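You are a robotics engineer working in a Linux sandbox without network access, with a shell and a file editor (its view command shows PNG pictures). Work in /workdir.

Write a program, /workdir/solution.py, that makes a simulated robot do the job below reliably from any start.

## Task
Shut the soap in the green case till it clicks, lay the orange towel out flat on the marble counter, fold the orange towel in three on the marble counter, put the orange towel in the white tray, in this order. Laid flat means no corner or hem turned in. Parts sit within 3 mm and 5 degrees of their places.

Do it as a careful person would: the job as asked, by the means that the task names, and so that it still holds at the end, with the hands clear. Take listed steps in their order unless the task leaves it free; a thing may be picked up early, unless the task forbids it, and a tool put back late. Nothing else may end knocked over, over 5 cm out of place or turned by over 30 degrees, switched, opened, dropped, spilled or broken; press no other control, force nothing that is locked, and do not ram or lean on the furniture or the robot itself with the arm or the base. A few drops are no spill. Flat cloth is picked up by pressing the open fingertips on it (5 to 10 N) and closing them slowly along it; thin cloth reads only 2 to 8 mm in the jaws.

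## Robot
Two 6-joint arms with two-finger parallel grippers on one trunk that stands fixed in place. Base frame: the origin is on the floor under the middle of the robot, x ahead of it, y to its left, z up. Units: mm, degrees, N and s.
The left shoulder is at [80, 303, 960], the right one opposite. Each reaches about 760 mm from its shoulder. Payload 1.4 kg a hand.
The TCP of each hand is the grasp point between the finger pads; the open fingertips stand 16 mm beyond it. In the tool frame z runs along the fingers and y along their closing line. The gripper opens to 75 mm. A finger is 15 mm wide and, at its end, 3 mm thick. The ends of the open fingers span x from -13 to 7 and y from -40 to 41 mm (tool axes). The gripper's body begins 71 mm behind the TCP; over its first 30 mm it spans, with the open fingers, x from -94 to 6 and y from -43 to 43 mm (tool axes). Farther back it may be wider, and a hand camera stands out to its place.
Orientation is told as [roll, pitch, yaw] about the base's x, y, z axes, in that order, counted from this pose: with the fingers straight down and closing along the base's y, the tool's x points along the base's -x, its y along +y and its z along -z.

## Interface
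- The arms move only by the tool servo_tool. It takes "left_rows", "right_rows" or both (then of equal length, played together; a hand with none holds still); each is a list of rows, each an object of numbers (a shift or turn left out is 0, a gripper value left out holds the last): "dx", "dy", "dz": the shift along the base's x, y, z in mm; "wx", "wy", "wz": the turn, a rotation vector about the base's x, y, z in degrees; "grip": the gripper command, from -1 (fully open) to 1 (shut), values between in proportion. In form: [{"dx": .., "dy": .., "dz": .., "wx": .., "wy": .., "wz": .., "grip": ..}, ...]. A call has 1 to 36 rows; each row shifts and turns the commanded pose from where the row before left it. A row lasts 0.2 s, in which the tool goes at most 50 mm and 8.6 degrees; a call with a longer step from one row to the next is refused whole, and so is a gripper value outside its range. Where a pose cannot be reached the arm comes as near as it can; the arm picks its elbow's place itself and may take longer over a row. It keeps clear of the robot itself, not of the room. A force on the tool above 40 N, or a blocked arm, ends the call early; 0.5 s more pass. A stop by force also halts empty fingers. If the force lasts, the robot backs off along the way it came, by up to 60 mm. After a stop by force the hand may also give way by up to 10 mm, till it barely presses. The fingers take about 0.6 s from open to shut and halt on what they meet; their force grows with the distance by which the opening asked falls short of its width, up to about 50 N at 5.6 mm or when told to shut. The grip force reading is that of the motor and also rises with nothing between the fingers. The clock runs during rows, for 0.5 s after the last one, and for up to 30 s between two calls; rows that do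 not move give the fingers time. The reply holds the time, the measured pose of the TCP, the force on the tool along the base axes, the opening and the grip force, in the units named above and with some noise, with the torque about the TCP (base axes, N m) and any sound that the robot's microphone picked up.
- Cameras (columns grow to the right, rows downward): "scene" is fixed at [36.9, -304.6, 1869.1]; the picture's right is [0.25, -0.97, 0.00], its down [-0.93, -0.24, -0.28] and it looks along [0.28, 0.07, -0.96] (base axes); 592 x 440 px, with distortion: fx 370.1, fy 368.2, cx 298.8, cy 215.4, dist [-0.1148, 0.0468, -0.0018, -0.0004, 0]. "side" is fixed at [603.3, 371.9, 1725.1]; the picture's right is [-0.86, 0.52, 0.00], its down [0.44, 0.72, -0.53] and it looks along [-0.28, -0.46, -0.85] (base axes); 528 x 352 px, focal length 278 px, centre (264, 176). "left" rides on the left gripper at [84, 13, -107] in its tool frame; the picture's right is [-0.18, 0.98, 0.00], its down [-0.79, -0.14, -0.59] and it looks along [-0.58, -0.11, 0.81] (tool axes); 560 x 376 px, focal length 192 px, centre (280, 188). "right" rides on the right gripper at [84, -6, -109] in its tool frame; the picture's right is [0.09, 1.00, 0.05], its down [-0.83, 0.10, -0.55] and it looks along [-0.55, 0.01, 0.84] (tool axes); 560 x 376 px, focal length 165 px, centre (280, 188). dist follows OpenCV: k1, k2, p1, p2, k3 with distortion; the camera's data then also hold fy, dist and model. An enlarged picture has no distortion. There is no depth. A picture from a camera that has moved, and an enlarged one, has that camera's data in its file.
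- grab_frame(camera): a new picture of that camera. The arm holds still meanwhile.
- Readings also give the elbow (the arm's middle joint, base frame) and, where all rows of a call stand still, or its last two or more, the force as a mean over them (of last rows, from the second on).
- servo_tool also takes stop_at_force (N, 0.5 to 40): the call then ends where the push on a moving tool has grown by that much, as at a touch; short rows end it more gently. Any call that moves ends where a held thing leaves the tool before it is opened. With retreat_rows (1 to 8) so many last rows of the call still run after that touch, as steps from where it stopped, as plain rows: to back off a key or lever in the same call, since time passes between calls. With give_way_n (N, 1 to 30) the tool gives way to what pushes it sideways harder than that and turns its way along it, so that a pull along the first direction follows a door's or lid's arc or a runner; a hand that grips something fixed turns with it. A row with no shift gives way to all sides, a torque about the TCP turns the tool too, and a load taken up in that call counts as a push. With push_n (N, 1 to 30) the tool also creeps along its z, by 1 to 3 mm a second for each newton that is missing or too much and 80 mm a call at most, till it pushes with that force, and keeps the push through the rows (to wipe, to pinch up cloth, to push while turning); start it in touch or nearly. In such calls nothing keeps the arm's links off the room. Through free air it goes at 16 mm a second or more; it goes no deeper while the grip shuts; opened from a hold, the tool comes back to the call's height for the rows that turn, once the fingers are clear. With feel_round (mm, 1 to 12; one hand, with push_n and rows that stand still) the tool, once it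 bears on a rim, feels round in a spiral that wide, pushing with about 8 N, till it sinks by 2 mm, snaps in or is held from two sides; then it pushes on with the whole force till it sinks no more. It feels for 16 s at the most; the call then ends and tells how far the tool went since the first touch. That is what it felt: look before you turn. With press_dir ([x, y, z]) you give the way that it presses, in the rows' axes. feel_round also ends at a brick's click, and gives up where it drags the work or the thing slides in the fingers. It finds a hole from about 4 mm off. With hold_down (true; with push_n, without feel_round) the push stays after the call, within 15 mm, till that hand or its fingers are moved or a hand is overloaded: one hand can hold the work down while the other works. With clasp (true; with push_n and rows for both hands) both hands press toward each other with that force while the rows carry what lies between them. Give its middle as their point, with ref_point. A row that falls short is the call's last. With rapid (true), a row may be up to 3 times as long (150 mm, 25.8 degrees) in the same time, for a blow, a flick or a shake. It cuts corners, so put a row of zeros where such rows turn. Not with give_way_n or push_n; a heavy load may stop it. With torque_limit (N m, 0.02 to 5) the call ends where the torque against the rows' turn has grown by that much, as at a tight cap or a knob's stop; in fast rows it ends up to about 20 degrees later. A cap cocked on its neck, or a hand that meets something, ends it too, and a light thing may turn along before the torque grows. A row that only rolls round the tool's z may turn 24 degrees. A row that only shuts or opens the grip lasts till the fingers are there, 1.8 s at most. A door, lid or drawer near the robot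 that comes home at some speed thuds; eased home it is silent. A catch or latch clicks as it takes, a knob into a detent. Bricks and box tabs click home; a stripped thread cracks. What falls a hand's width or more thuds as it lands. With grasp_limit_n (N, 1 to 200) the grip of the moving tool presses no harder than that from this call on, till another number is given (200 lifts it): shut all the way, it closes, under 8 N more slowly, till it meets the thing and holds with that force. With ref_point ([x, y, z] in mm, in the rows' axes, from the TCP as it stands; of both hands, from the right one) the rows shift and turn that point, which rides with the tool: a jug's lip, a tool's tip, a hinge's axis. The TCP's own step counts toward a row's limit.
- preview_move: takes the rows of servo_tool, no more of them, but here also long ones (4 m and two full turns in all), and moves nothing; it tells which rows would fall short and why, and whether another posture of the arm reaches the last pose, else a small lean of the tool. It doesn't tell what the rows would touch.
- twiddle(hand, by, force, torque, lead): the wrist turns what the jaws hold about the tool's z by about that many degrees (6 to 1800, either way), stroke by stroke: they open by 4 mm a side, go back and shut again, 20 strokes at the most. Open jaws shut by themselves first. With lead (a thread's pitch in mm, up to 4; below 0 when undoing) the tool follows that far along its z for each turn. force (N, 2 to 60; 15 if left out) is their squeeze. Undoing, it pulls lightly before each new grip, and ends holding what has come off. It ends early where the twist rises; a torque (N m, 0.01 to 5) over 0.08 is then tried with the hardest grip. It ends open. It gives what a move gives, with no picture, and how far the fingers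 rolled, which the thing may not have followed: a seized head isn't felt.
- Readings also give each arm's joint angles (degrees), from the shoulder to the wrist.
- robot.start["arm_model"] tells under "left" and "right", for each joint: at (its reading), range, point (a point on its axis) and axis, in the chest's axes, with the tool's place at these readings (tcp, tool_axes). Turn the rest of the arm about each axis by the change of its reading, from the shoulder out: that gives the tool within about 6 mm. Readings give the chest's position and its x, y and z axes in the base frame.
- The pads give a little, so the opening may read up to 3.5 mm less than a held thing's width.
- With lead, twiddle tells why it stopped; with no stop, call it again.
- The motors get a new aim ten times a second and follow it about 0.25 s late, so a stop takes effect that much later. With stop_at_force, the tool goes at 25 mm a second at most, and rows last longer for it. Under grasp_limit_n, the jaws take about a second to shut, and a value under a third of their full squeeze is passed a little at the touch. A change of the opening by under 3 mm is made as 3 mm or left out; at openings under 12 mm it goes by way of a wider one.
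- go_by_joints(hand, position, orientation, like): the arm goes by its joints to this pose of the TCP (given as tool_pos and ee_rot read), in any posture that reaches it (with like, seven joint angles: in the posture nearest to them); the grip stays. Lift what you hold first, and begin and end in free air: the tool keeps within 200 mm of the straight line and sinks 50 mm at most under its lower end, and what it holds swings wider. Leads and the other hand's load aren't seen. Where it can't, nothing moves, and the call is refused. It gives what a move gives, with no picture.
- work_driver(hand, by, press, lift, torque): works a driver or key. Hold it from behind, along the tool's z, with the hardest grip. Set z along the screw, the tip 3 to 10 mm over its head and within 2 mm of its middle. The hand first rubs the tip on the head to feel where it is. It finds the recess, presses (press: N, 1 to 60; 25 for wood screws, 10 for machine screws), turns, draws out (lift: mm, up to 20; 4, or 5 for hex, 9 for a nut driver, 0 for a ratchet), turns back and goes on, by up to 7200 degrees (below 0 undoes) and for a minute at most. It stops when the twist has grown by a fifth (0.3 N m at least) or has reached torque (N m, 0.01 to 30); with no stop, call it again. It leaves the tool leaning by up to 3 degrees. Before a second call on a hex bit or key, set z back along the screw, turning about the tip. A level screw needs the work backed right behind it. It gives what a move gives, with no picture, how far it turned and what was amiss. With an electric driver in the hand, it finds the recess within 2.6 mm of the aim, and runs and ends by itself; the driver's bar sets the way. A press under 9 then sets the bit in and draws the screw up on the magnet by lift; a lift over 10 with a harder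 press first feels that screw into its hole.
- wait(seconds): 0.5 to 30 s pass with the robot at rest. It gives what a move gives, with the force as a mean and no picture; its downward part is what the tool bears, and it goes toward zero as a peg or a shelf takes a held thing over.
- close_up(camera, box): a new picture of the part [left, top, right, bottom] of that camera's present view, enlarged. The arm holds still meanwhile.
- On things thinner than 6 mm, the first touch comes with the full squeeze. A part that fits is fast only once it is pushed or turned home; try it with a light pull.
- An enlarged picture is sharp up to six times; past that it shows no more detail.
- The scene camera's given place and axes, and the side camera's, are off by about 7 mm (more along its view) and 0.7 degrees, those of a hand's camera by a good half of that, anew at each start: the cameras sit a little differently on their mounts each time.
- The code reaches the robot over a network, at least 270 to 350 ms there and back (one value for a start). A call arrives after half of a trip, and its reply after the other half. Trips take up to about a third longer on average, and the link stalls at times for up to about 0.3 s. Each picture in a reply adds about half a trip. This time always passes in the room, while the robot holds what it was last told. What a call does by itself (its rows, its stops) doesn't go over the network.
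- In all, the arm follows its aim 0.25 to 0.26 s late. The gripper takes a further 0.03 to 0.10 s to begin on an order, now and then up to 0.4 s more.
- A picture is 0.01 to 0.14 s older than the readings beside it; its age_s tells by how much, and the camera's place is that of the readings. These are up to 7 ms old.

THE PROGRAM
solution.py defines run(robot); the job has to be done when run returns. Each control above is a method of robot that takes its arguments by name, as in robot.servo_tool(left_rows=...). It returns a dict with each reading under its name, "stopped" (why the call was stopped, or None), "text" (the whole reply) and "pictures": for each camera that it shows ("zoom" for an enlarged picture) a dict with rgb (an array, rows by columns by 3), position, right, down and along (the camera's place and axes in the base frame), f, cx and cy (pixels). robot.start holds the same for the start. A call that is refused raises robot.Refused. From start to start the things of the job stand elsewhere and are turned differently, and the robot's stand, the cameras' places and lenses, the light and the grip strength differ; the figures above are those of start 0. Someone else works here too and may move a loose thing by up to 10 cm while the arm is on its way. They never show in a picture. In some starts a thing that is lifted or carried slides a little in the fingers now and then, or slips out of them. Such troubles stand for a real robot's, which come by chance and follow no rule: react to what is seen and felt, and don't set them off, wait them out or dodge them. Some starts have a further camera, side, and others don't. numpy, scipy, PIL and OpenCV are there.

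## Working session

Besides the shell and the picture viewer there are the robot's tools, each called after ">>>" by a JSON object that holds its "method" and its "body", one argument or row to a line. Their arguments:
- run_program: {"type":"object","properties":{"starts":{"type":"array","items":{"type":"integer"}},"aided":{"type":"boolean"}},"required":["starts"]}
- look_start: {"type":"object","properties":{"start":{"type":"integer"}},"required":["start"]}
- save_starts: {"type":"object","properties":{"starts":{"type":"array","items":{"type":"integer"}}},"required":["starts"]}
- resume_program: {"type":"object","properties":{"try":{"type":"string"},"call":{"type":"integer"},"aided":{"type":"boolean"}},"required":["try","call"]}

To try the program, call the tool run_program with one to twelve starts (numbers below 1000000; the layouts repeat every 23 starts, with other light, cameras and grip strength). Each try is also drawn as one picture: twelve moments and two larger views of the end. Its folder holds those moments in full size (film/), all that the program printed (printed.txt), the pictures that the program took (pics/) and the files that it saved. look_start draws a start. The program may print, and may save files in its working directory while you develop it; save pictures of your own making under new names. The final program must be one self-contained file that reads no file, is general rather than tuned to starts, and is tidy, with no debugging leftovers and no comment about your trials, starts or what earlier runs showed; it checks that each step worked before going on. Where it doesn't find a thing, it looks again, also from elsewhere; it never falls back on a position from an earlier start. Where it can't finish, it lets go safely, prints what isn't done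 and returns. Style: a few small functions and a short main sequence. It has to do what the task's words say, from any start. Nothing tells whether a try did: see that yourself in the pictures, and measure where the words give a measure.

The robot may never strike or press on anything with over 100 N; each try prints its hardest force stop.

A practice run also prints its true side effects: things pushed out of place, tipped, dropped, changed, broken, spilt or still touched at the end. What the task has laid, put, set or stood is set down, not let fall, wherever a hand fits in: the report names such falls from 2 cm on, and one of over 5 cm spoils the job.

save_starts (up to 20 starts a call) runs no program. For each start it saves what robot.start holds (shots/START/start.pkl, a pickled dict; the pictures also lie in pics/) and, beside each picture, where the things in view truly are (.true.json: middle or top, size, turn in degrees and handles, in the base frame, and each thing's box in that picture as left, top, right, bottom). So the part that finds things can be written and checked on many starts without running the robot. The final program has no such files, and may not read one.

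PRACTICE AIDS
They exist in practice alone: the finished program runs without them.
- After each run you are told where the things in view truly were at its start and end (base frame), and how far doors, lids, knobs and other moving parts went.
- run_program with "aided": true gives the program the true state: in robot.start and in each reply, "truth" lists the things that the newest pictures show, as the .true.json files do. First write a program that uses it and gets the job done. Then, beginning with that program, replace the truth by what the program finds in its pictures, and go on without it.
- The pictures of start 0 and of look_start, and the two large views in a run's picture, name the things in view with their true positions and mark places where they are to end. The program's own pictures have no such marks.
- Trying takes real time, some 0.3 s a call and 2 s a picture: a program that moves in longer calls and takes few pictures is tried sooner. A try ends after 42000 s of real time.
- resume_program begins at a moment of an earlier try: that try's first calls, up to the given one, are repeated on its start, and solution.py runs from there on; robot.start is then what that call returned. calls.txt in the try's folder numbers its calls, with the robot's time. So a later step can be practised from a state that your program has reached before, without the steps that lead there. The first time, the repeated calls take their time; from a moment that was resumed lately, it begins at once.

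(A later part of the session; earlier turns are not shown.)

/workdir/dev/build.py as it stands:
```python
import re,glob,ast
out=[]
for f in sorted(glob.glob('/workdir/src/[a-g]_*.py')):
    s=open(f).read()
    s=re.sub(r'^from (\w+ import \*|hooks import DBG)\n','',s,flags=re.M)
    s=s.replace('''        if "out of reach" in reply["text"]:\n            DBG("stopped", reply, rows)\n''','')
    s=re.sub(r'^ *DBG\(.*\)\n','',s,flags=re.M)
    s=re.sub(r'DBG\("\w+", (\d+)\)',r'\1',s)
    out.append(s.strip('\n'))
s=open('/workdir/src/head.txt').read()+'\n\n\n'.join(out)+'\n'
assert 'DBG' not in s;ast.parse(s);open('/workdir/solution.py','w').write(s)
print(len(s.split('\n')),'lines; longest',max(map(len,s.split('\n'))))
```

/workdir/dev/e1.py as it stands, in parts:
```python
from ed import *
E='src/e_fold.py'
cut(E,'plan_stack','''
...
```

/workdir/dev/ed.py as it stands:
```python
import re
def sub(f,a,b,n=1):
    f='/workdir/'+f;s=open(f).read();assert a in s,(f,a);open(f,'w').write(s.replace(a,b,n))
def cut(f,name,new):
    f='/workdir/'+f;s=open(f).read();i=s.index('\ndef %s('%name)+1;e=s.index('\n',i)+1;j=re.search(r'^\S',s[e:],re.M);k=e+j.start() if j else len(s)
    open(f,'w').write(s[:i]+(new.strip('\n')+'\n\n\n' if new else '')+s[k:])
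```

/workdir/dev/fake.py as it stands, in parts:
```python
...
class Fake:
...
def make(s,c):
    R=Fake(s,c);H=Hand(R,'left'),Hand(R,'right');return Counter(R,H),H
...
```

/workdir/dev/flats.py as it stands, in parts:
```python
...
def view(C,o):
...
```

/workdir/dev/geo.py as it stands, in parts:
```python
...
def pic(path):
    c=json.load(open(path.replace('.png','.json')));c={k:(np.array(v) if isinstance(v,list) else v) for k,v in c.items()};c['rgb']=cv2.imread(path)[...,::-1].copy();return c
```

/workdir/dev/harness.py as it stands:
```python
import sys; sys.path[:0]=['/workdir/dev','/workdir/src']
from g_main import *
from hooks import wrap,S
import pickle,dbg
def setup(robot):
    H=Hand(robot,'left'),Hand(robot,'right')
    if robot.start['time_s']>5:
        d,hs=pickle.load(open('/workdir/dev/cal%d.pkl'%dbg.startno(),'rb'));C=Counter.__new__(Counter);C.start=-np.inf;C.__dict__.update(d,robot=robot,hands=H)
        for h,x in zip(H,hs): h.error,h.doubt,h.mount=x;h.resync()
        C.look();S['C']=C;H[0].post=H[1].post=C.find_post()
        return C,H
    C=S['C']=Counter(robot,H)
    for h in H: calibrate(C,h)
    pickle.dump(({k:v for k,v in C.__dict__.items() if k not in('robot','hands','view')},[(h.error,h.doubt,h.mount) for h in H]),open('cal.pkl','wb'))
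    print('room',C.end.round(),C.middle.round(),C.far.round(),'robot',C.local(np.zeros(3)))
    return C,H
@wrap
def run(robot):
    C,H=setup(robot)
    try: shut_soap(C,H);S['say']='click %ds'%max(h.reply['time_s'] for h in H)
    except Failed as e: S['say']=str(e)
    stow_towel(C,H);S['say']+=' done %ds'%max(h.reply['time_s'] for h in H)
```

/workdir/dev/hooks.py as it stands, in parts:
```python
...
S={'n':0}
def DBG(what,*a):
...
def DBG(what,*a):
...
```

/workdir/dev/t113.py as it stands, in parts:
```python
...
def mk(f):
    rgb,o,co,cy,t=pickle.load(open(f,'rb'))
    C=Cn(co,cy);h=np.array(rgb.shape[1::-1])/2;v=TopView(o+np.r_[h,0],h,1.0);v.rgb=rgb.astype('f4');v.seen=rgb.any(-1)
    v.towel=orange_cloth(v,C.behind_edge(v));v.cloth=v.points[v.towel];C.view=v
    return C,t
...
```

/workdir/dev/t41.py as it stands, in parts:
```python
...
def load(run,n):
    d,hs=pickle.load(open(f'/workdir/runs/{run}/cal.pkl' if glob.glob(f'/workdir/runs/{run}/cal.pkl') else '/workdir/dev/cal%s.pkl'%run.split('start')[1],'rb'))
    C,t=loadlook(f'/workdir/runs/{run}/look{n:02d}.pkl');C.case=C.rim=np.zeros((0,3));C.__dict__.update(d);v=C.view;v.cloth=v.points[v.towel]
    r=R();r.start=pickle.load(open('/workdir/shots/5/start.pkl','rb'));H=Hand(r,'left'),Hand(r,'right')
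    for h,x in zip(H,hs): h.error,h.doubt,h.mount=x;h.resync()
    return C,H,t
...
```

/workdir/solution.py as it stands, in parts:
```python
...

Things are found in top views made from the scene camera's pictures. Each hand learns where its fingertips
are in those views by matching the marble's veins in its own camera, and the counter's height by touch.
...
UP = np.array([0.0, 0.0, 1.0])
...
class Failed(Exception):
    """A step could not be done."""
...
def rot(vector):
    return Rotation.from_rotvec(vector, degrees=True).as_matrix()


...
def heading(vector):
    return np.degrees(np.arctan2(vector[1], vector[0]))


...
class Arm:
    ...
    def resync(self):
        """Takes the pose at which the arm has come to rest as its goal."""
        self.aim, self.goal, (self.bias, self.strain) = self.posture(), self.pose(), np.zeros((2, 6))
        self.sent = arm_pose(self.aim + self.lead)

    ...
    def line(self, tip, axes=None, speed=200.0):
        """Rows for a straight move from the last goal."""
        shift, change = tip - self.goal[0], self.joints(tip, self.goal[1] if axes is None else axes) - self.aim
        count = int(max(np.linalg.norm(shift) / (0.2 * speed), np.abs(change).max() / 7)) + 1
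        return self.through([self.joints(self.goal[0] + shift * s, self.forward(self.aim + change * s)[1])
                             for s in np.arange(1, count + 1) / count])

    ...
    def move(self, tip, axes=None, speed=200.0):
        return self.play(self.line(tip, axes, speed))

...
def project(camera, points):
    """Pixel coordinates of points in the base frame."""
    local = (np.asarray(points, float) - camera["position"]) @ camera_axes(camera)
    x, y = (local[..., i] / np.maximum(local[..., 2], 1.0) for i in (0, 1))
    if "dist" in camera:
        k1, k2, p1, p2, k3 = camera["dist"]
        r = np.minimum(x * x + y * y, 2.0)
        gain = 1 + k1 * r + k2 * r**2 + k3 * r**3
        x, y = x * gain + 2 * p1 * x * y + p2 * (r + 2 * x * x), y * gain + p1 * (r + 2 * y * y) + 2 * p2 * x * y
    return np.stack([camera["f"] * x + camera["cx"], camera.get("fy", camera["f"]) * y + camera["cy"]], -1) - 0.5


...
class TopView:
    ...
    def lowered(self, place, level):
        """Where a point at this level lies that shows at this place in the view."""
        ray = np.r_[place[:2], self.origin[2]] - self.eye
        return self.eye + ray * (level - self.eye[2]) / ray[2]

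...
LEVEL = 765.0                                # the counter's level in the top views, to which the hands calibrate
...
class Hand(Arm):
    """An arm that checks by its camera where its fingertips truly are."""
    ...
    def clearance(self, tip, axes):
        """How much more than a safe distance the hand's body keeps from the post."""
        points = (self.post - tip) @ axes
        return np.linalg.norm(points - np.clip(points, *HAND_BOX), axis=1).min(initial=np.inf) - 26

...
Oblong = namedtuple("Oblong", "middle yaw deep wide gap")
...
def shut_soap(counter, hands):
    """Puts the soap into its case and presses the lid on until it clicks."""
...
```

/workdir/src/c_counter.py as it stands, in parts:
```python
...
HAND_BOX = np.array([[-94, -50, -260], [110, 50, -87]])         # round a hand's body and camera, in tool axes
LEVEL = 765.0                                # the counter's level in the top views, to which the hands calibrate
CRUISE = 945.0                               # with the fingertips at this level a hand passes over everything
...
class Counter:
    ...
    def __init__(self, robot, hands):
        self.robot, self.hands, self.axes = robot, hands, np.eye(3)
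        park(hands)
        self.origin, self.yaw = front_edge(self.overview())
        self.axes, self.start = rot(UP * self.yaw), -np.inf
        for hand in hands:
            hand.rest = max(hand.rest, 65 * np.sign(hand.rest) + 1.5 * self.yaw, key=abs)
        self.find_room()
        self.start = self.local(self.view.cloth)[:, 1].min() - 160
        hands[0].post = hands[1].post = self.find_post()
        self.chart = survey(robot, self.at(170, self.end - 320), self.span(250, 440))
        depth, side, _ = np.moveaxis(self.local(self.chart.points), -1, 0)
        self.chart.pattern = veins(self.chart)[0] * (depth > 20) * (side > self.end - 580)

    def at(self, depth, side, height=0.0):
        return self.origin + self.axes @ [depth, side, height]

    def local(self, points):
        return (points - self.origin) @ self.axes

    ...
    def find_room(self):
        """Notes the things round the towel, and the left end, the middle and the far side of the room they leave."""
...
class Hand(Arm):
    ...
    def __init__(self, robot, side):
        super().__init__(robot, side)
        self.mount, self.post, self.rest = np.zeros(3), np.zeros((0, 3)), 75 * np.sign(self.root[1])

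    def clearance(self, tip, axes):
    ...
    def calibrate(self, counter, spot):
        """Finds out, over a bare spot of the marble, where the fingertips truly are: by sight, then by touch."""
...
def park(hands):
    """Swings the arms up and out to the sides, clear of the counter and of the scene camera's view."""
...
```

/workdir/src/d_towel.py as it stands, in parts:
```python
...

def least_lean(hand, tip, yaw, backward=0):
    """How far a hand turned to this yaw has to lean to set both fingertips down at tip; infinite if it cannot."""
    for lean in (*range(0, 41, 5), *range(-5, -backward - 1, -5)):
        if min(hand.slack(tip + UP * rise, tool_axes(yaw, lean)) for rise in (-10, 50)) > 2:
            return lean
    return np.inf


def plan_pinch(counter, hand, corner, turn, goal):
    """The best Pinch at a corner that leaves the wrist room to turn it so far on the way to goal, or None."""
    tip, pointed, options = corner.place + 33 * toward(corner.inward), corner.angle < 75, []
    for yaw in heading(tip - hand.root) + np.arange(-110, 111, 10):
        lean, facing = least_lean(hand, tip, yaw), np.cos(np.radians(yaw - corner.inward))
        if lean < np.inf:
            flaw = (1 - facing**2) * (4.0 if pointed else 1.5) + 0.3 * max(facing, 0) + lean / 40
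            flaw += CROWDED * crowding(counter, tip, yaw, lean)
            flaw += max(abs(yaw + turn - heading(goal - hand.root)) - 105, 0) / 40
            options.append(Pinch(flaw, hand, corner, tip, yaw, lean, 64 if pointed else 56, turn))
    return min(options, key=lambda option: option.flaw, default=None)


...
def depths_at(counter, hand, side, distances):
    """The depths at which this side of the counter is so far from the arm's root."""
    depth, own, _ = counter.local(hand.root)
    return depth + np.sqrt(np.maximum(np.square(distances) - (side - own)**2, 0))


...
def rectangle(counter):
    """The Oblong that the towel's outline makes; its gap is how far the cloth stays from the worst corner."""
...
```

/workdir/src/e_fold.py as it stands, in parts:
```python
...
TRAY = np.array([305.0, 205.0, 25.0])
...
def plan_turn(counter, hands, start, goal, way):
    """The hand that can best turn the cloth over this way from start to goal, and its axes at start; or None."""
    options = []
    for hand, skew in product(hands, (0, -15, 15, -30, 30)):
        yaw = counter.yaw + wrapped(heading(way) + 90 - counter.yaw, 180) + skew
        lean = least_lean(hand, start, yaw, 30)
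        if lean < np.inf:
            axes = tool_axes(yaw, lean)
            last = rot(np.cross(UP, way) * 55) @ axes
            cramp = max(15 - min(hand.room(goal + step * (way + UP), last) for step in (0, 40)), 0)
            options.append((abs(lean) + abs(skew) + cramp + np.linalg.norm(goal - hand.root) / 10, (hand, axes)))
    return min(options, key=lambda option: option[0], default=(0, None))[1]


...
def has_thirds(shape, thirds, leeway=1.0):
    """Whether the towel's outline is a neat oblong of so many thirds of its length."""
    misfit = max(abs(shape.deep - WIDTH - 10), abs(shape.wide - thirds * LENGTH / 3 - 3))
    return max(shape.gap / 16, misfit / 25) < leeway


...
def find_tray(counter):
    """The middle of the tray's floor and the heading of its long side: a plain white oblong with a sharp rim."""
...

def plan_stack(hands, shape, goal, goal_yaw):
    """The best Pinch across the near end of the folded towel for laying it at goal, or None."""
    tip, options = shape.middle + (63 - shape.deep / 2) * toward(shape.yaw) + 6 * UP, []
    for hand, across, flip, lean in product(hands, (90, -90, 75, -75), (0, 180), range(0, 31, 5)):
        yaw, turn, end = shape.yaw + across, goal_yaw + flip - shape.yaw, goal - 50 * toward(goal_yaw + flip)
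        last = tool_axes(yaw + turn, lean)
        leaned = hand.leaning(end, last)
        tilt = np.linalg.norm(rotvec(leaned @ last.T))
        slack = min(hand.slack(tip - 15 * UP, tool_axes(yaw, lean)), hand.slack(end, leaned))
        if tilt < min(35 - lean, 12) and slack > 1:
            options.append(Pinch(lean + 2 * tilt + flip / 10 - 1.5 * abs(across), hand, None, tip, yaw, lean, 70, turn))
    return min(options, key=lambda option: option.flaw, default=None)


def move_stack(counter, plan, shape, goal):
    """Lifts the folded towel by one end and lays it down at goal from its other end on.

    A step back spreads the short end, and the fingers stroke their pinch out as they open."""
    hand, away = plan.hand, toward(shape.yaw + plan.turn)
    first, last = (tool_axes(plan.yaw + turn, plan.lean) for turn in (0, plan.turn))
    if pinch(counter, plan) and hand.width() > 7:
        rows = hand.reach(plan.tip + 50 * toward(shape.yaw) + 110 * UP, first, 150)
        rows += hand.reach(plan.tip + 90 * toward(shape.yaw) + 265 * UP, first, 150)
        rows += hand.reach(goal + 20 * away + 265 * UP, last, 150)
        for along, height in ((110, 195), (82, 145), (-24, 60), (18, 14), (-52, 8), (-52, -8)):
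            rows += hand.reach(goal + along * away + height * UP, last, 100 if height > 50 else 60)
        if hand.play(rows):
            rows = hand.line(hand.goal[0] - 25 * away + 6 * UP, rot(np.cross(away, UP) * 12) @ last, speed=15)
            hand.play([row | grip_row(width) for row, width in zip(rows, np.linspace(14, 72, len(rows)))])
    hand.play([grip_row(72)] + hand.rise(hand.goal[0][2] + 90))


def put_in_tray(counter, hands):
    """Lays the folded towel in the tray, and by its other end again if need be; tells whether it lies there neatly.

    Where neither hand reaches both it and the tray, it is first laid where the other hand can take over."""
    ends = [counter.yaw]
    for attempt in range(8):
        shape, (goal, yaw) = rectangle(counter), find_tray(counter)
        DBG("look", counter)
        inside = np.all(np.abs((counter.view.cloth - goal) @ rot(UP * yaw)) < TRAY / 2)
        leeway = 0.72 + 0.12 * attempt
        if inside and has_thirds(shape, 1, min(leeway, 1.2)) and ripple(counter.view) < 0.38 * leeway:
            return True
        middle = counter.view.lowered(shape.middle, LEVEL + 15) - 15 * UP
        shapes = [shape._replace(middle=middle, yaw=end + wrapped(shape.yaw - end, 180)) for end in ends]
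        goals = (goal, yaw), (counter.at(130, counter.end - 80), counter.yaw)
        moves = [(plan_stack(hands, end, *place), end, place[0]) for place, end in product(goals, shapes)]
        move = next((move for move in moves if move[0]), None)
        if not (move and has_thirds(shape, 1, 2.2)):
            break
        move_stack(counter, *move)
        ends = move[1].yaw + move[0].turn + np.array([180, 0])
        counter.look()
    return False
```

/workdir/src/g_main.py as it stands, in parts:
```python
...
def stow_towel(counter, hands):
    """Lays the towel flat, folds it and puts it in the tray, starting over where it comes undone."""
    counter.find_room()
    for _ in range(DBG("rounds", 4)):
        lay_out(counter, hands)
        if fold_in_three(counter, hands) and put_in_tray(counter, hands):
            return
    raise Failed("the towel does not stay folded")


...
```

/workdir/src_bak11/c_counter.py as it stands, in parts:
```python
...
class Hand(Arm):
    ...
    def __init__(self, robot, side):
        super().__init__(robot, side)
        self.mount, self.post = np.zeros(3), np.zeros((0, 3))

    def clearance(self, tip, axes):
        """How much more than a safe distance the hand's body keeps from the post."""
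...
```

View /workdir/v/a.png

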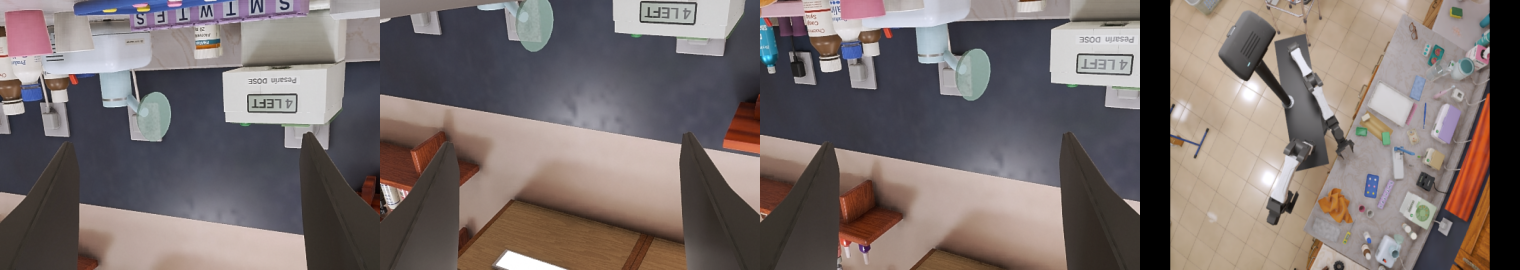

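```bash
cd /workdir/dev && python - <<'EOF'
from ed import *
import os
os.chdir('/workdir')
f='src/d_towel.py'
sub(f,'def least_lean(hand, tip, yaw, backward=0):','def least_lean(hand, tip, yaw, forward, backward):')
sub(f,'(*range(0, 41, 5), *range(-5','(*range(0, forward + 1, 5), *range(-5')
sub(f,'''    for yaw in heading(tip - hand.root) + np.arange(-110, 111, 10):
        lean, facing = least_lean(hand, tip, yaw),''','''    remote = depths_at(counter, hand, min(counter.local(hand.root)[1], counter.end - 65), 625) < 35
    most = 55 if remote and counter.local(tip)[0] < 90 else 40       # beyond 40 the camera has to be off the counter
    for yaw in heading(tip - hand.root) + np.arange(-110, 111, 10):
        lean, facing = least_lean(hand, tip, yaw, most, 0),''')
sub('src/e_fold.py','least_lean(hand, start, yaw, 30)','least_lean(hand, start, yaw, 40, 30)')
sub('src/c_counter.py','''        self.mount, self.post, self.rest = np.zeros(3), np.zeros((0, 3)), 75 * np.sign(self.root[1])
''','''        self.mount, self.post = np.zeros(3), np.zeros((0, 3))
        self.rest, self.ready = 75 * np.sign(self.root[1]), False
''')
f='src/g_main.py'
cut(f,'calibrate','''def ready_hands(counter, needed):
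    """The hands that can be calibrated, over the nearest bare spot of the marble or over another."""
    heap = counter.local(counter.view.cloth)[:, 1].max()
    for hand in counter.hands:
        side = min(max(counter.local(hand.root)[1], heap + 110), counter.end - 95)
        inward = np.sign(heap + counter.end - 2 * side)
        spots = [counter.at(depth, side + inward * step) for depth, step in ((70, 0), (100, 30), (50, 60), (25, 0))]
        hand.ready = hand.ready or any(hand.calibrate(counter, spot) for spot in spots)
        park([hand])
    if sum(hand.ready for hand in counter.hands) < needed:
        raise Failed("a hand does not find its bearings on the counter")
    return [hand for hand in counter.hands if hand.ready]
''')
sub(f,'''    counter.find_room()
    for _ in range(DBG''','''    for _ in range(DBG''')
sub(f,'''        for hand in hands:
            calibrate(counter, hand)
        for step in (shut_soap, stow_towel):
            step(counter, hands)
            print("Done:", left_to_do.pop(0))
''','''        shut_soap(counter, ready_hands(counter, 1))
        print("Done:", left_to_do.pop(0))
        counter.find_room()
        stow_towel(counter, ready_hands(counter, 2))
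        print("Done:", left_to_do.pop(0))
''')
sub('dev/harness.py','    for h in H: calibrate(C,h)\n','    ready_hands(C,1)\n')
sub('dev/harness.py','h.resync()','h.resync();h.ready=True')
sub('dev/harness.py','shut_soap(C,H)','shut_soap(C,[h for h in H if h.ready])')
sub('dev/harness.py','    stow_towel(C,H)','    C.find_room();stow_towel(C,ready_hands(C,2))')
EOF
cd /workdir && python dev/build.py && cp solution.py build_119.py && sed -n '/^def ready_hands/,/^def stow/p' solution.py | tail -5; sed "s/^def run(robot):/def run(robot):\n    S['tries']=18/" dev/harness.py > solution.py
```

```text
1794 lines; longest 120
        raise Failed("a hand does not find its bearings on the counter")
    return [hand for hand in counter.hands if hand.ready]


def stow_towel(counter, hands):
```

>>> {"method": "run_program", "body": {
  "starts": [180,1019],
  "aided": true
}}

```text
start 180: the simulator could not run this start; take another

start 1019: the simulator could not run this start; take another
```

```bash
cd /workdir; ls -d runs/119* runs/12* 2>/dev/null; for d in runs/119*; do ls $d | tr '\n' ' '; tail -3 $d/log.txt $d/calls.txt 2>/dev/null | cut -c1-150; done; python -c "import solution; print('loads')"; df -h /workdir /tmp | tail -2; du -sh runs shots; free -g | head -2
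```

```text
runs/119_start1019
runs/119_start180
cal.pkl d01.png d02.png d03.png d04.png d05.png d06.png d07.png d08.png d09.png d10.png d11.png d12.png d13.png d14.png d15.png d16.png d17.png d18.png d19.png d20.png d21.png d22.png log.txt look03.pkl look04.pkl parts01.pkl parts02.pkl pics printed.txt ref02.pkl ref03.pkl ref04.pkl ref05.pkl ref06.pkl ref07.pkl ref08.pkl ref09.pkl ref10.pkl ref11.pkl ref12.pkl ref13.pkl ref15.pkl ref16.pkl ref17.pkl ref18.pkl ref19.pkl ref20.pkl sight.txt solution.py cal.pkl d01.png d02.png d03.png d04.png d05.png d06.png d07.png d08.png d09.png d10.png d11.png d12.png d13.png d14.png d15.png d16.png d17.png d18.png d19.png d20.png d21.png d22.png d23.png d24.png d25.png d26.png d27.png d28.png d29.png d30.png d31.png d32.png d33.png d34.png log.txt parts01.pkl parts02.pkl parts03.pkl parts04.pkl parts05.pkl pics printed.txt ref02.pkl ref04.pkl ref05.pkl ref06.pkl ref07.pkl ref08.pkl ref09.pkl ref10.pkl ref11.pkl ref12.pkl ref13.pkl ref14.pkl ref15.pkl ref16.pkl ref17.pkl ref19.pkl ref20.pkl ref21.pkl ref22.pkl ref24.pkl ref25.pkl ref26.pkl ref27.pkl ref29.pkl ref30.pkl ref31.pkl ref32.pkl ref33.pkl ref34.pkl sight.txt solution.py loads
/dev/vda        252G   17G   65G  21% /
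/dev/vda        252G   17G   65G  21% /
15G	runs
387M	shots
               total        used        free      shared  buff/cache   available
Mem:               3           0           2           0           0           3
```

```bash
cd /workdir; for d in runs/119*; do ls -l --time-style=full-iso $d/log.txt | cut -c30-70; grep -a "mount\|room\|LOOK\|snap\|Error\|stopped" $d/log.txt | cut -c1-110 | head -8; tail -c 200 $d/log.txt; cat $d/printed.txt | head -5; echo; done
```

```text
 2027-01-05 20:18:35.878505434 +0000 runs
mount [-3.7 -1.4  5.6] touch 1.3 -0.69
mount [-1.2 -6.5  1.5] touch 5.9 -0.09
room -217.0 -447.0 232.0 robot [-284.2  -17.1 -765. ]
   24 {'heard': 'snap'}  lid [ 0.  0. 13.] 0.0 0 cake [-0.7 -3.1  7. ] 0.0 0 case ([436.0, -155.0, 784.0], -5.
LOOK d21 213s 0.33 217x148 g28 r0.59 0.31 [[99, -658, 6], [233, -721, 6], [314, -704, 12], [74, -823, 7]]
LOOK d22 263s 0.22 97x227 g17 r0.37 0.27 [[-12, -331, 14], [75, -516, 6], [3, -536, -37], [48, -455, 33]]
c0 54 w 6.1

LOOK d22 263s 0.22 97x227 g17 r0.37 0.27 [[-12, -331, 14], [75, -516, 6], [3, -536, -37], [48, -455, 33]]
  pinch right at [   8. -496.] yaw 8 lean 0 err [ 1.  -0.6  4.7] 9.4 c2 40 w 6.6

 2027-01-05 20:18:35.973520103 +0000 runs
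mount [-2.4  1.3  5.5] touch 2.3 -0.81
mount [-5.1  0.2  5.3] touch 2.4 -0.09
room -280.0 -510.0 242.0 robot [-456.1 -320.2 -765. ]
[-2.8  1.4 20. ] 1.0 1 cake [ 0.9 -1.1  7. ] 1.0 0 case ([494.0, -237.0, 779.0], -82.0, 0)
   squeezed   lid [-5.   0.7 16. ] 0.0 5 cake [ 0.9 -1.1  7. ] 1.0 0 case ([494.0, -237.0, 779.0], -82.0, 0)
```

>>> {"method": "run_program", "body": {
  "starts": [180,1019],
  "aided": true
}}

```text
start 180: the program ran to its end; ended at 2163 s after 1011 calls; force stops 0; side effects: none; picture: runs/120_start180/film.png
truly, at the start (base frame, mm): green soap case middle [440.0, -281.0, 777.0], turned -108.0 degrees; small soap cake middle [490.0, -198.0, 781.0], turned -74.0 degrees; soap case lid middle [610.0, -363.0, 780.0], turned 173.0 degrees; orange towel middle [169.0, -709.0, 783.0], its own corners [[217.0, -621.0, 767.0], [220.0, -771.0, 767.0], [256.0, -845.0, 771.0], [30.0, -659.0, 768.0]], 35% lying open; marble counter top [561.0, -262.0, 764.0], turned -130.0 degrees; white tray top [701.0, -144.0, 768.0], turned -40.0 degrees; soap board middle [559.0, -275.0, 767.0], turned -46.0 degrees; tablet counting tray middle [440.0, -644.0, 769.0], turned -112.0 degrees; crusher lever middle [674.0, -464.0, 908.0], turned to 80.0 degrees (shut 0.0, open 80.0); medicine cup middle [334.0, -763.0, 784.0], turned -40.0 degrees
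truly, at the end (base frame, mm): green soap case middle [502.0, -235.0, 779.0], turned -82.0 degrees; small soap cake middle [499.0, -235.0, 786.0], turned -82.0 degrees; soap case lid middle [502.0, -235.0, 792.0], turned -82.0 degrees; orange towel middle [334.0, -424.0, 776.0], its own corners [[310.0, -374.0, 767.0], [218.0, -564.0, 768.0], [378.0, -579.0, 767.0], [357.0, -230.0, 774.0]], 43% lying open; marble counter top [561.0, -262.0, 764.0], turned -130.0 degrees; white tray top [701.0, -144.0, 768.0], turned -40.0 degrees; soap board middle [560.0, -275.0, 767.0], turned -46.0 degrees; crusher lever middle [674.0, -464.0, 908.0], turned to 80.0 degrees (shut 0.0, open 80.0); tablet middle [438.0, -595.0, 771.0], turned -22.0 degrees; top hearing drawer middle [448.0, -447.0, 582.0], slid to 0.0 (shut 0.0, open 380.0); tablet middle [475.0, -610.0, 771.0], turned -22.0 degrees; white tray middle [701.0, -144.0, 777.0], turned -40.0 degrees; tablet middle [421.0, -637.0, 771.0], turned -22.0 degrees; tablet counting tray middle [440.0, -644.0, 769.0], turned -112.0 degrees; tablet crusher middle [662.0, -536.0, 797.0], turned -9.0 degrees; tablet middle [458.0, -652.0, 771.0], turned -22.0 degrees
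truly, parts that move: crusher lever turns from 0 (shut) to 80 (open) degrees: 80 at the start, 80 to 80 on the way, 80 at the end; top tablet drawer slides from 0 (shut) to 380 (open) mm: 38 at the start, 38 to 38 on the way, 38 at the end; top hearing drawer slides from 0 (shut) to 380 (open) mm: 0 at the start, 0 to 0 on the way, 0 at the end; sunday lid turns from 0 (shut) to 115 (open) degrees: -0 at the start, -0 to -0 on the way, -0 at the end; monday lid turns from 0 (shut) to 115 (open) degrees: -0 at the start, -0 to -0 on the way, -0 at the end; tuesday lid turns from 0 (shut) to 115 (open) degrees: -0 at the start, -0 to -0 on the way, -0 at the end; wednesday lid turns from 0 (shut) to 115 (open) degrees: -0 at the start, -0 to -0 on the way, -0 at the end; thursday lid turns from 0 (shut) to 115 (open) degrees: -0 at the start, -0 to -0 on the way, -0 at the end
[0.36, 0.37, 0.52, 0.84, 0.97, 1.01, 1.01, 0.76, 0.7, 0.44, 0.36, 0.36, 0.35, 0.33, 0.36, 0.39, 0.37, 0.37, 0.39, 0.25, 0.26, 0.56, 0.57, 0.52, 0.4, 0.29, 0.49, 0.59, 0.34, 0.5, 0.63, 0.55, 0.63, 0.68, 0.42, 0.38] click 355s Failed('the towel does not lie flat')

start 1019: the program ran to its end; ended at 816 s after 439 calls; force stops 0; side effects: none; picture: runs/120_start1019/film.png
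truly, at the start (base frame, mm): green soap case middle [435.0, -165.0, 784.0], turned -5.0 degrees; small soap cake middle [344.0, -193.0, 786.0], turned 53.0 degrees; soap case lid middle [513.0, -212.0, 785.0], turned 174.0 degrees; orange towel middle [412.0, -736.0, 789.0], its own corners [[358.0, -656.0, 772.0], [490.0, -724.0, 772.0], [571.0, -710.0, 778.0], [327.0, -820.0, 773.0]], 31% lying open; marble counter top [453.0, -147.0, 769.0], turned -92.0 degrees; white tray top [473.0, 34.0, 773.0], turned -2.0 degrees; soap board middle [442.0, -156.0, 772.0], turned -10.0 degrees; white tray middle [473.0, 34.0, 782.0], turned -2.0 degrees; folded glasses middle [453.0, 613.0, 790.0], turned -52.0 degrees; blue face flannel middle [638.0, 237.0, 775.0], its own corners [[605.0, 149.0, 772.0], [606.0, 150.0, 778.0], [597.0, 317.0, 778.0], [594.0, 317.0, 772.0]], 56% lying open; denture tablet middle [600.0, 505.0, 776.0], turned -2.0 degrees; crusher lever middle [631.0, -224.0, 913.0], turned to 80.0 degrees (shut 0.0, open 80.0); denture tablet middle [601.0, 538.0, 776.0], turned -2.0 degrees; fizzing tablet dish middle [601.0, 538.0, 775.0], turned -92.0 degrees; tablet crusher middle [601.0, -290.0, 802.0], turned -24.0 degrees; water jug middle [729.0, 388.0, 837.0], turned 18.0 degrees
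truly, at the end (base frame, mm): green soap case middle [437.0, -157.0, 784.0], turned -5.0 degrees; small soap cake middle [436.0, -157.0, 791.0], turned 176.0 degrees; soap case lid middle [437.0, -157.0, 797.0], turned 175.0 degrees; orange towel middle [463.0, 39.0, 783.0], its own corners [[365.0, 97.0, 792.0], [347.0, -12.0, 783.0], [590.0, -13.0, 787.0], [576.0, 95.0, 796.0]], 35% lying open; marble counter top [453.0, -147.0, 769.0], turned -92.0 degrees; white tray top [473.0, 34.0, 773.0], turned -2.0 degrees; folded glasses middle [453.0, 613.0, 790.0], turned -52.0 degrees
truly, parts that move: crusher lever turns from 0 (shut) to 80 (open) degrees: 80 at the start, 80 to 80 on the way, 80 at the end; top hearing drawer slides from 0 (shut) to 380 (open) mm: 0 at the start, 0 to 0 on the way, 0 at the end; sunday lid turns from 0 (shut) to 115 (open) degrees: -0 at the start, -0 to -0 on the way, -0 at the end; monday lid turns from 0 (shut) to 115 (open) degrees: -0 at the start, -0 to -0 on the way, -0 at the end; tuesday lid turns from 0 (shut) to 115 (open) degrees: -0 at the start, -0 to -0 on the way, -0 at the end; top tablet drawer slides from 0 (shut) to 380 (open) mm: 0 at the start, 0 to 0 on the way, 0 at the end; saturday lid turns from 0 (shut) to 115 (open) degrees: -0 at the start, -0 to -0 on the way, -0 at the end; friday lid turns from 0 (shut) to 115 (open) degrees: -0 at the start, -0 to -0 on the way, -0 at the end
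[0.33, 0.36, 0.41, 0.49, 0.84, 0.86, 0.95, 1.02, 1.03, 1.05, 0.77, 0.71, 0.45, 0.37, 0.37] click 198s done 811s
```

```bash
cd /workdir && cp build_119.py solution.py; grep -a "LOOK\|tray\|pinch" runs/120_start180/log.txt | sed 's/err.*//; s/\[\[.*//' | awk '/LOOK/{n++} n>=11 && n<=19' | tr -s ' ' | tr '\n' ' ' | sed 's/LOOK/\n/g'; python - <<'EOF'
import cv2,glob,pickle,numpy as np
ims=[]
for f in sorted(glob.glob('/workdir/runs/120_start180/look*.pkl'))[10:19]:
    rgb=pickle.load(open(f,'rb'))[0];h,w=rgb.shape[:2]
    ims.append(cv2.resize(rgb[h//2-200:h//2+200,w//2-200:w//2+200].transpose(1,0,2)[::-1,::-1,::-1],(250,250),interpolation=cv2.INTER_AREA))
ims+=[ims[0]*0]
cv2.imwrite('/workdir/v/a.png',np.vstack([np.hstack(ims[:5]),np.hstack(ims[5:])]))
EOF
```

```text
 d45 759s 0.36 249x134 g4 r0.14 0.36  tray [189.9 28.8 25. ] -40.25 0.035  pinch right at [ 57. -471.] yaw 50 lean 0  tray [189.9 28.8 25. ] -40.25 0.035 
 d46 804s 0.36 250x136 g4 r0.13 0.34   pinch right at [ 186. -294.] yaw -132 lean 0  tray [189.9 28.8 25. ] -40.25 0.035 
 d47 852s 0.35 250x130 g5 r0.18 0.34   pinch right at [ 194. -301.] yaw -127 lean 0  tray [189.9 28.8 25. ] -40.25 0.035 
 d48 901s 0.33 231x134 g7 r0.23 0.32   pinch right at [ 160. -306.] yaw 46 lean 0  tray [189.9 28.8 25. ] -40.25 0.035 
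 d49 950s 0.36 240x141 g9 r0.26 0.33  ns pinch right at [ 90. -277.] yaw 42 lean 0  tray [189.9 28.8 25. ] -40.25 0.035 
 d50 992s 0.39 264x136 g10 r0.17 0.36   pinch right at [ 212. -287.] yaw -127 lean 0  tray [189.9 28.8 25. ] -40.25 0.035 
 d51 1037s 0.37 255x134 g8 r0.16 0.35   pinch right at [ 197. -319.] yaw 43 lean 0  tray [189.9 28.8 25. ] -40.25 0.035 
 d52 1086s 0.37 252x136 g9 r0.12 0.36  ns pinch right at [ 72. -292.] yaw 49 lean 0  
 d53 1128s 0.39 263x136 g8 r0.12 0.37   pinch right at [ 236. -342.] yaw 90 lean 0  
```

View /workdir/v/a.png

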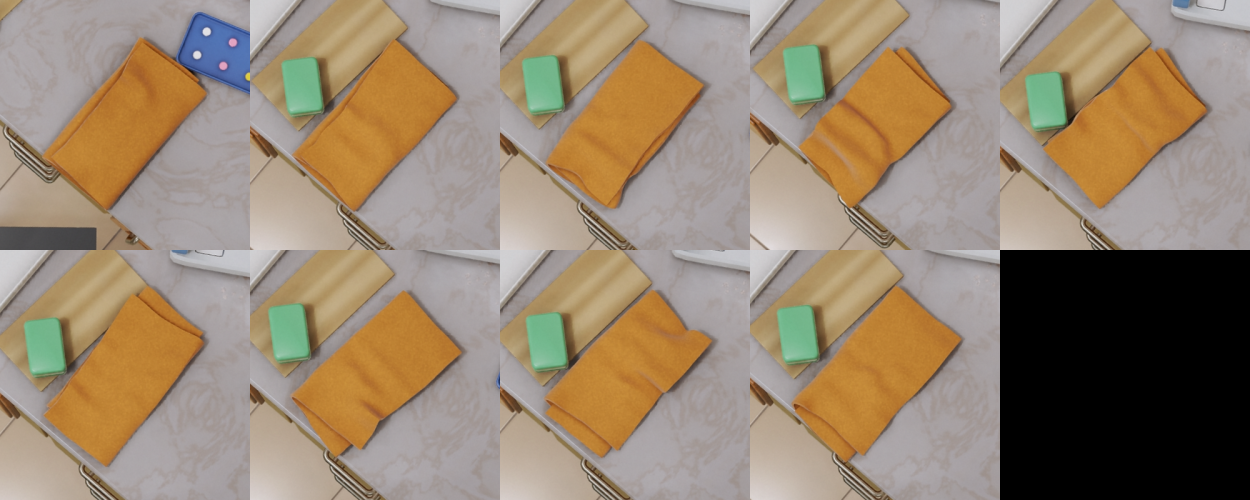

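```bash
cd /workdir/dev && python - <<'EOF'
from ed import *
import os
os.chdir('/workdir')
f='src/e_fold.py'
sub(f,'''def plan_stack(hands, shape, goal, goal_yaw):
    """The best Pinch across the near end of the folded towel for laying it at goal, or None."""''','''def plan_stack(hands, shape, goal, goal_yaw, most_tilt):
    """The best Pinch across the near end of the folded towel for laying it at goal, or None."""''')
sub(f,'tilt < min(35 - lean, 12) and','tilt < most_tilt - max(lean - 23, 0) and')
sub(f,'rows = hand.line(hand.goal[0] - 25 * away','rows = hand.reach(hand.goal[0] - 25 * away')
sub(f,'''        goals = (goal, yaw), (counter.at(130, counter.end - 80), counter.yaw)
''','''        relay = counter.at(130, counter.end - 80), counter.yaw, 12
        goals = (goal, yaw, 12), relay if counter.local(middle)[1] < counter.end - 140 else (goal, yaw, 50)
''')
sub(f,'''        if not (move and has_thirds(shape, 1, 2.2)):
            break
        move_stack(counter, *move)
        ends = move[1].yaw + move[0].turn + np.array([180, 0])
''','''        if not has_thirds(shape, 1, 2.2):
            break
        if move:
            move_stack(counter, *move)
            ends = move[1].yaw + move[0].turn + np.array([180, 0])
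''')
EOF
cat > t118.py <<'EOF'
from fake import *
C,H=make(180,pic(sorted(glob.glob('/workdir/runs/117_start180/pics/*_scene.png'))[2]));m,y=find_tray(C)
sh=Oblong(C.at(130,-300),C.yaw,245,135,5);p=plan_stack(H,sh,m,y,50);print(p.hand.side,p.yaw,p.lean,p.turn)
old=Hand.reach
def reach(s,tip,*a,**k):
    r=old(s,tip,*a,**k);print(C.local(tip),s.goal[0]-tip,round(np.degrees(np.arccos(-s.goal[1][2,2]*.9999))),round(s.clearance(*s.goal)));return r
Hand.reach=reach;Hand.sight=lambda s,c:1
move_stack(C,p,sh,m)
EOF
python t118.py; cd /workdir; python dev/build.py; cp solution.py build_121.py; cp runs/120_start180/cal.pkl dev/cal180.pkl; awk '$2>802 && $2<809' runs/120_start180/calls.txt | head -3
python - <<'EOF'
s=open('/workdir/dev/harness.py').read()
s=s[:s.index('    try: shut_soap')]+"    C.end=-220;S['say']=str(put_in_tray(C,H))\n"
open('/workdir/solution.py','w').write(s.replace('h.ready=True','h.ready=True;H[1].rest=-125'))
EOF
```

```text
right 49.75 30 0.0
[ 120.5 -300.   116. ] [ 0. -0.  0.] 30 151
[ 160.5 -300.   271. ] [-0.  0.  0.] 31 167
[207.4  31.3 269. ] [0. 0. 0.] 67 153
[297.4  31.3 199. ] [ 0.  0. -0.] 75 91
[269.4  31.3 149. ] [0. 0. 0.] 66 97
[163.4  31.3  64. ] [-0. -0.  0.] 44 151
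[205.4  31.3  18. ] [ 0. -0.  0.] 49 119
[135.4  31.3  12. ] [ 0. -0.  0.] 40 167
[135.4  31.3  -4. ] [ 0. -0.  0.] 39 164
[110.4  31.3   2. ] [ 0. -0.  0.] 34 199
[110.4  31.3  92. ] [0. 0. 0.] 37 206
1796 lines; longest 120
436 804.7 s servo_tool
437 805.0 s grab_frame
438 805.6 s close_up
```

>>> {"method": "resume_program", "body": {
  "try": "120_start180",
  "call": 436,
  "aided": true
}}

```text
start 180: the program ran to its end; ended at 924 s after 81 calls; force stops 0; side effects: none; picture: runs/121_start180/film.png
truly, at the start (base frame, mm): green soap case middle [440.0, -281.0, 777.0], turned -108.0 degrees; small soap cake middle [490.0, -198.0, 781.0], turned -74.0 degrees; soap case lid middle [610.0, -363.0, 780.0], turned 173.0 degrees; orange towel middle [169.0, -709.0, 783.0], its own corners [[217.0, -621.0, 767.0], [220.0, -771.0, 767.0], [256.0, -845.0, 771.0], [30.0, -659.0, 768.0]], 35% lying open; marble counter top [561.0, -262.0, 764.0], turned -130.0 degrees; white tray top [701.0, -144.0, 768.0], turned -40.0 degrees; soap board middle [559.0, -275.0, 767.0], turned -46.0 degrees; tablet counting tray middle [440.0, -644.0, 769.0], turned -112.0 degrees; crusher lever middle [674.0, -464.0, 908.0], turned to 80.0 degrees (shut 0.0, open 80.0); medicine cup middle [334.0, -763.0, 784.0], turned -40.0 degrees
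truly, at the end (base frame, mm): green soap case middle [502.0, -235.0, 779.0], turned -82.0 degrees; soap case lid middle [502.0, -235.0, 792.0], turned -82.0 degrees; orange towel middle [706.0, -128.0, 780.0], its own corners [[778.0, -233.0, 777.0], [830.0, -138.0, 792.0], [664.0, -25.0, 788.0], [589.0, -104.0, 777.0]], 33% lying open; marble counter top [561.0, -262.0, 764.0], turned -130.0 degrees; white tray top [701.0, -144.0, 768.0], turned -40.0 degrees; grey face flannel middle [50.0, -858.0, 770.0], its own corners [[105.0, -954.0, 767.0], [105.0, -952.0, 773.0], [-53.0, -833.0, 773.0], [-56.0, -836.0, 767.0]], 55% lying open
truly, parts that move: crusher lever turns from 0 (shut) to 80 (open) degrees: 80 at the start, 80 to 80 on the way, 80 at the end; top tablet drawer slides from 0 (shut) to 380 (open) mm: 38 at the start, 38 to 38 on the way, 38 at the end; top hearing drawer slides from 0 (shut) to 380 (open) mm: 0 at the start, 0 to 0 on the way, 0 at the end; sunday lid turns from 0 (shut) to 115 (open) degrees: -0 at the start, -0 to -0 on the way, -0 at the end; monday lid turns from 0 (shut) to 115 (open) degrees: -0 at the start, -0 to -0 on the way, -0 at the end; tuesday lid turns from 0 (shut) to 115 (open) degrees: -0 at the start, -0 to -0 on the way, -0 at the end; wednesday lid turns from 0 (shut) to 115 (open) degrees: -0 at the start, -0 to -0 on the way, -0 at the end; thursday lid turns from 0 (shut) to 115 (open) degrees: -0 at the start, -0 to -0 on the way, -0 at the end
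[0.37, 0.34, 0.34, 0.34, 0.34, 0.34, 0.34, 0.34] False
```

```bash
cd /workdir && cp build_121.py solution.py; grep -a "LOOK" runs/121_start180/log.txt | cut -c1-50 | head -3; python - <<'EOF'
import cv2,glob,pickle,numpy as np
rgb=pickle.load(open(sorted(glob.glob('/workdir/runs/121_start180/look*.pkl'))[-1],'rb'))[0];h,w=rgb.shape[:2]
cv2.imwrite('/workdir/v/a.png',rgb[h//2-200:h//2+200,w//2-200:w//2+200].transpose(1,0,2)[::-1,::-1,::-1])
EOF
```

```text
LOOK d1 806s 0.37 251x137 g5 r0.15 0.34 [[230, -34
LOOK d2 864s 0.34 233x135 g6 r0.18 0.33 [[288, 4, 
LOOK d3 864s 0.34 233x135 g6 r0.18 0.33 [[288, 4, 
```

View /workdir/v/a.png

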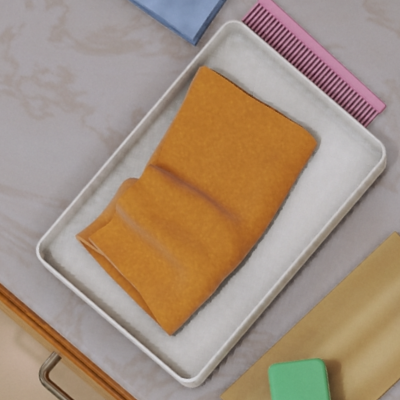

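```bash
cd /workdir/dev; grep -a "^tray" ../runs/121_start180/log.txt | uniq | head -4; python - <<'EOF'
from t113 import *
C,t=mk(sorted(glob.glob('/workdir/runs/121_start180/look*.pkl'))[-1]);L=C.local(C.view.cloth);print(L.min(0),L.max(0),C.local(np.array([701,-144,768.])),rectangle(C)[1:])
EOF
```

```text
tray [189.9  28.2  25. ] -40.25 0.034
tray [189.9  28.2  25. ] -40.25 0.024
[ 66.6 -21.9   0. ] [310.7 134.    0. ] [172.   22.8   3. ] (np.float64(-35.96500778198242), np.float64(233.61349067595268), np.float64(135.70442517360053), np.float64(6.039413088490985))
```

```bash
cd /workdir/dev && python - <<'EOF'
from ed import *
import os
os.chdir('/workdir')
f='src/e_fold.py'
m='''        middle = counter.view.lowered(shape.middle, LEVEL + 15) - 15 * UP
'''
sub(f,m,'')
sub(f,'''        inside = np.all(np.abs((counter.view.cloth - goal) @ rot(UP * yaw)) < TRAY / 2)
''',m+'''        cloth = counter.view.cloth + middle - shape.middle
        inside = np.all(np.abs((cloth - goal) @ rot(UP * yaw)) < TRAY / 2 + attempt)
''')
EOF
cat > t119.py <<'EOF'
from t113 import *
import e_fold
C,t=mk(sorted(glob.glob('/workdir/runs/121_start180/look*.pkl'))[-1]);C.view.eye=load(180)['pictures']['scene']['position'];C.end=-220
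n=[];C.look=lambda:n.append(1);e_fold.find_tray=lambda c:(c.view.lowered(c.at(189.9,28.2,25),790)*0+c.at(189.9,28.2,4),-40.25)
R=Fake(180,None);print(put_in_tray(C,(Hand(R,'left'),Hand(R,'right'))),len(n))
EOF
python t119.py; cd /workdir; python dev/build.py; cp solution.py build_122.py; rm -rf src_bak12; cp -r src src_bak12; grep -c DBG solution.py; python -m pyflakes solution.py 2>&1 | head -3; sed -n '/^def put_in_tray/,$p' solution.py | head -34
```

```text
True 0
1797 lines; longest 120
0
python3.13: No module named pyflakes
def put_in_tray(counter, hands):
    """Lays the folded towel in the tray, and by its other end again if need be; tells whether it lies there neatly.

    Where neither hand reaches both it and the tray, it is first laid where the other hand can take over."""
    ends = [counter.yaw]
    for attempt in range(8):
        shape, (goal, yaw) = rectangle(counter), find_tray(counter)
        middle = counter.view.lowered(shape.middle, LEVEL + 15) - 15 * UP
        cloth = counter.view.cloth + middle - shape.middle
        inside = np.all(np.abs((cloth - goal) @ rot(UP * yaw)) < TRAY / 2 + attempt)
        leeway = 0.72 + 0.12 * attempt
        if inside and has_thirds(shape, 1, min(leeway, 1.2)) and ripple(counter.view) < 0.38 * leeway:
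            return True
        shapes = [shape._replace(middle=middle, yaw=end + wrapped(shape.yaw - end, 180)) for end in ends]
        relay = counter.at(130, counter.end - 80), counter.yaw, 12
        goals = (goal, yaw, 12), relay if counter.local(middle)[1] < counter.end - 140 else (goal, yaw, 50)
        moves = [(plan_stack(hands, end, *place), end, place[0]) for place, end in product(goals, shapes)]
        move = next((move for move in moves if move[0]), None)
        if not has_thirds(shape, 1, 2.2):
            break
        if move:
            move_stack(counter, *move)
            ends = move[1].yaw + move[0].turn + np.array([180, 0])
        counter.look()
    return False


# ---------------------------------------------------------------- the soap and its case

Shape = namedtuple("Shape", "size radius profile")           # the profile lists heights and insets of the wall
Part = namedtuple("Part", "shape foot axes")                 # its x axis runs along its length
Transfer = namedtuple("Transfer", "flaw hand hold part place")   # the hold is the fingertips' pose in the part's axes
SOAP = Shape((62, 36, 22), 5, ((0, 5), (1.5, 1.5), (5, 0), (17, 0), (20.6, 1.3), (22, 4.5)))
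CASE = Shape((84, 56, 18), 8.1, ((0, 3.4), (1.5, 1), (5, 0), (10.3, 0), (18, 3.9)))
```

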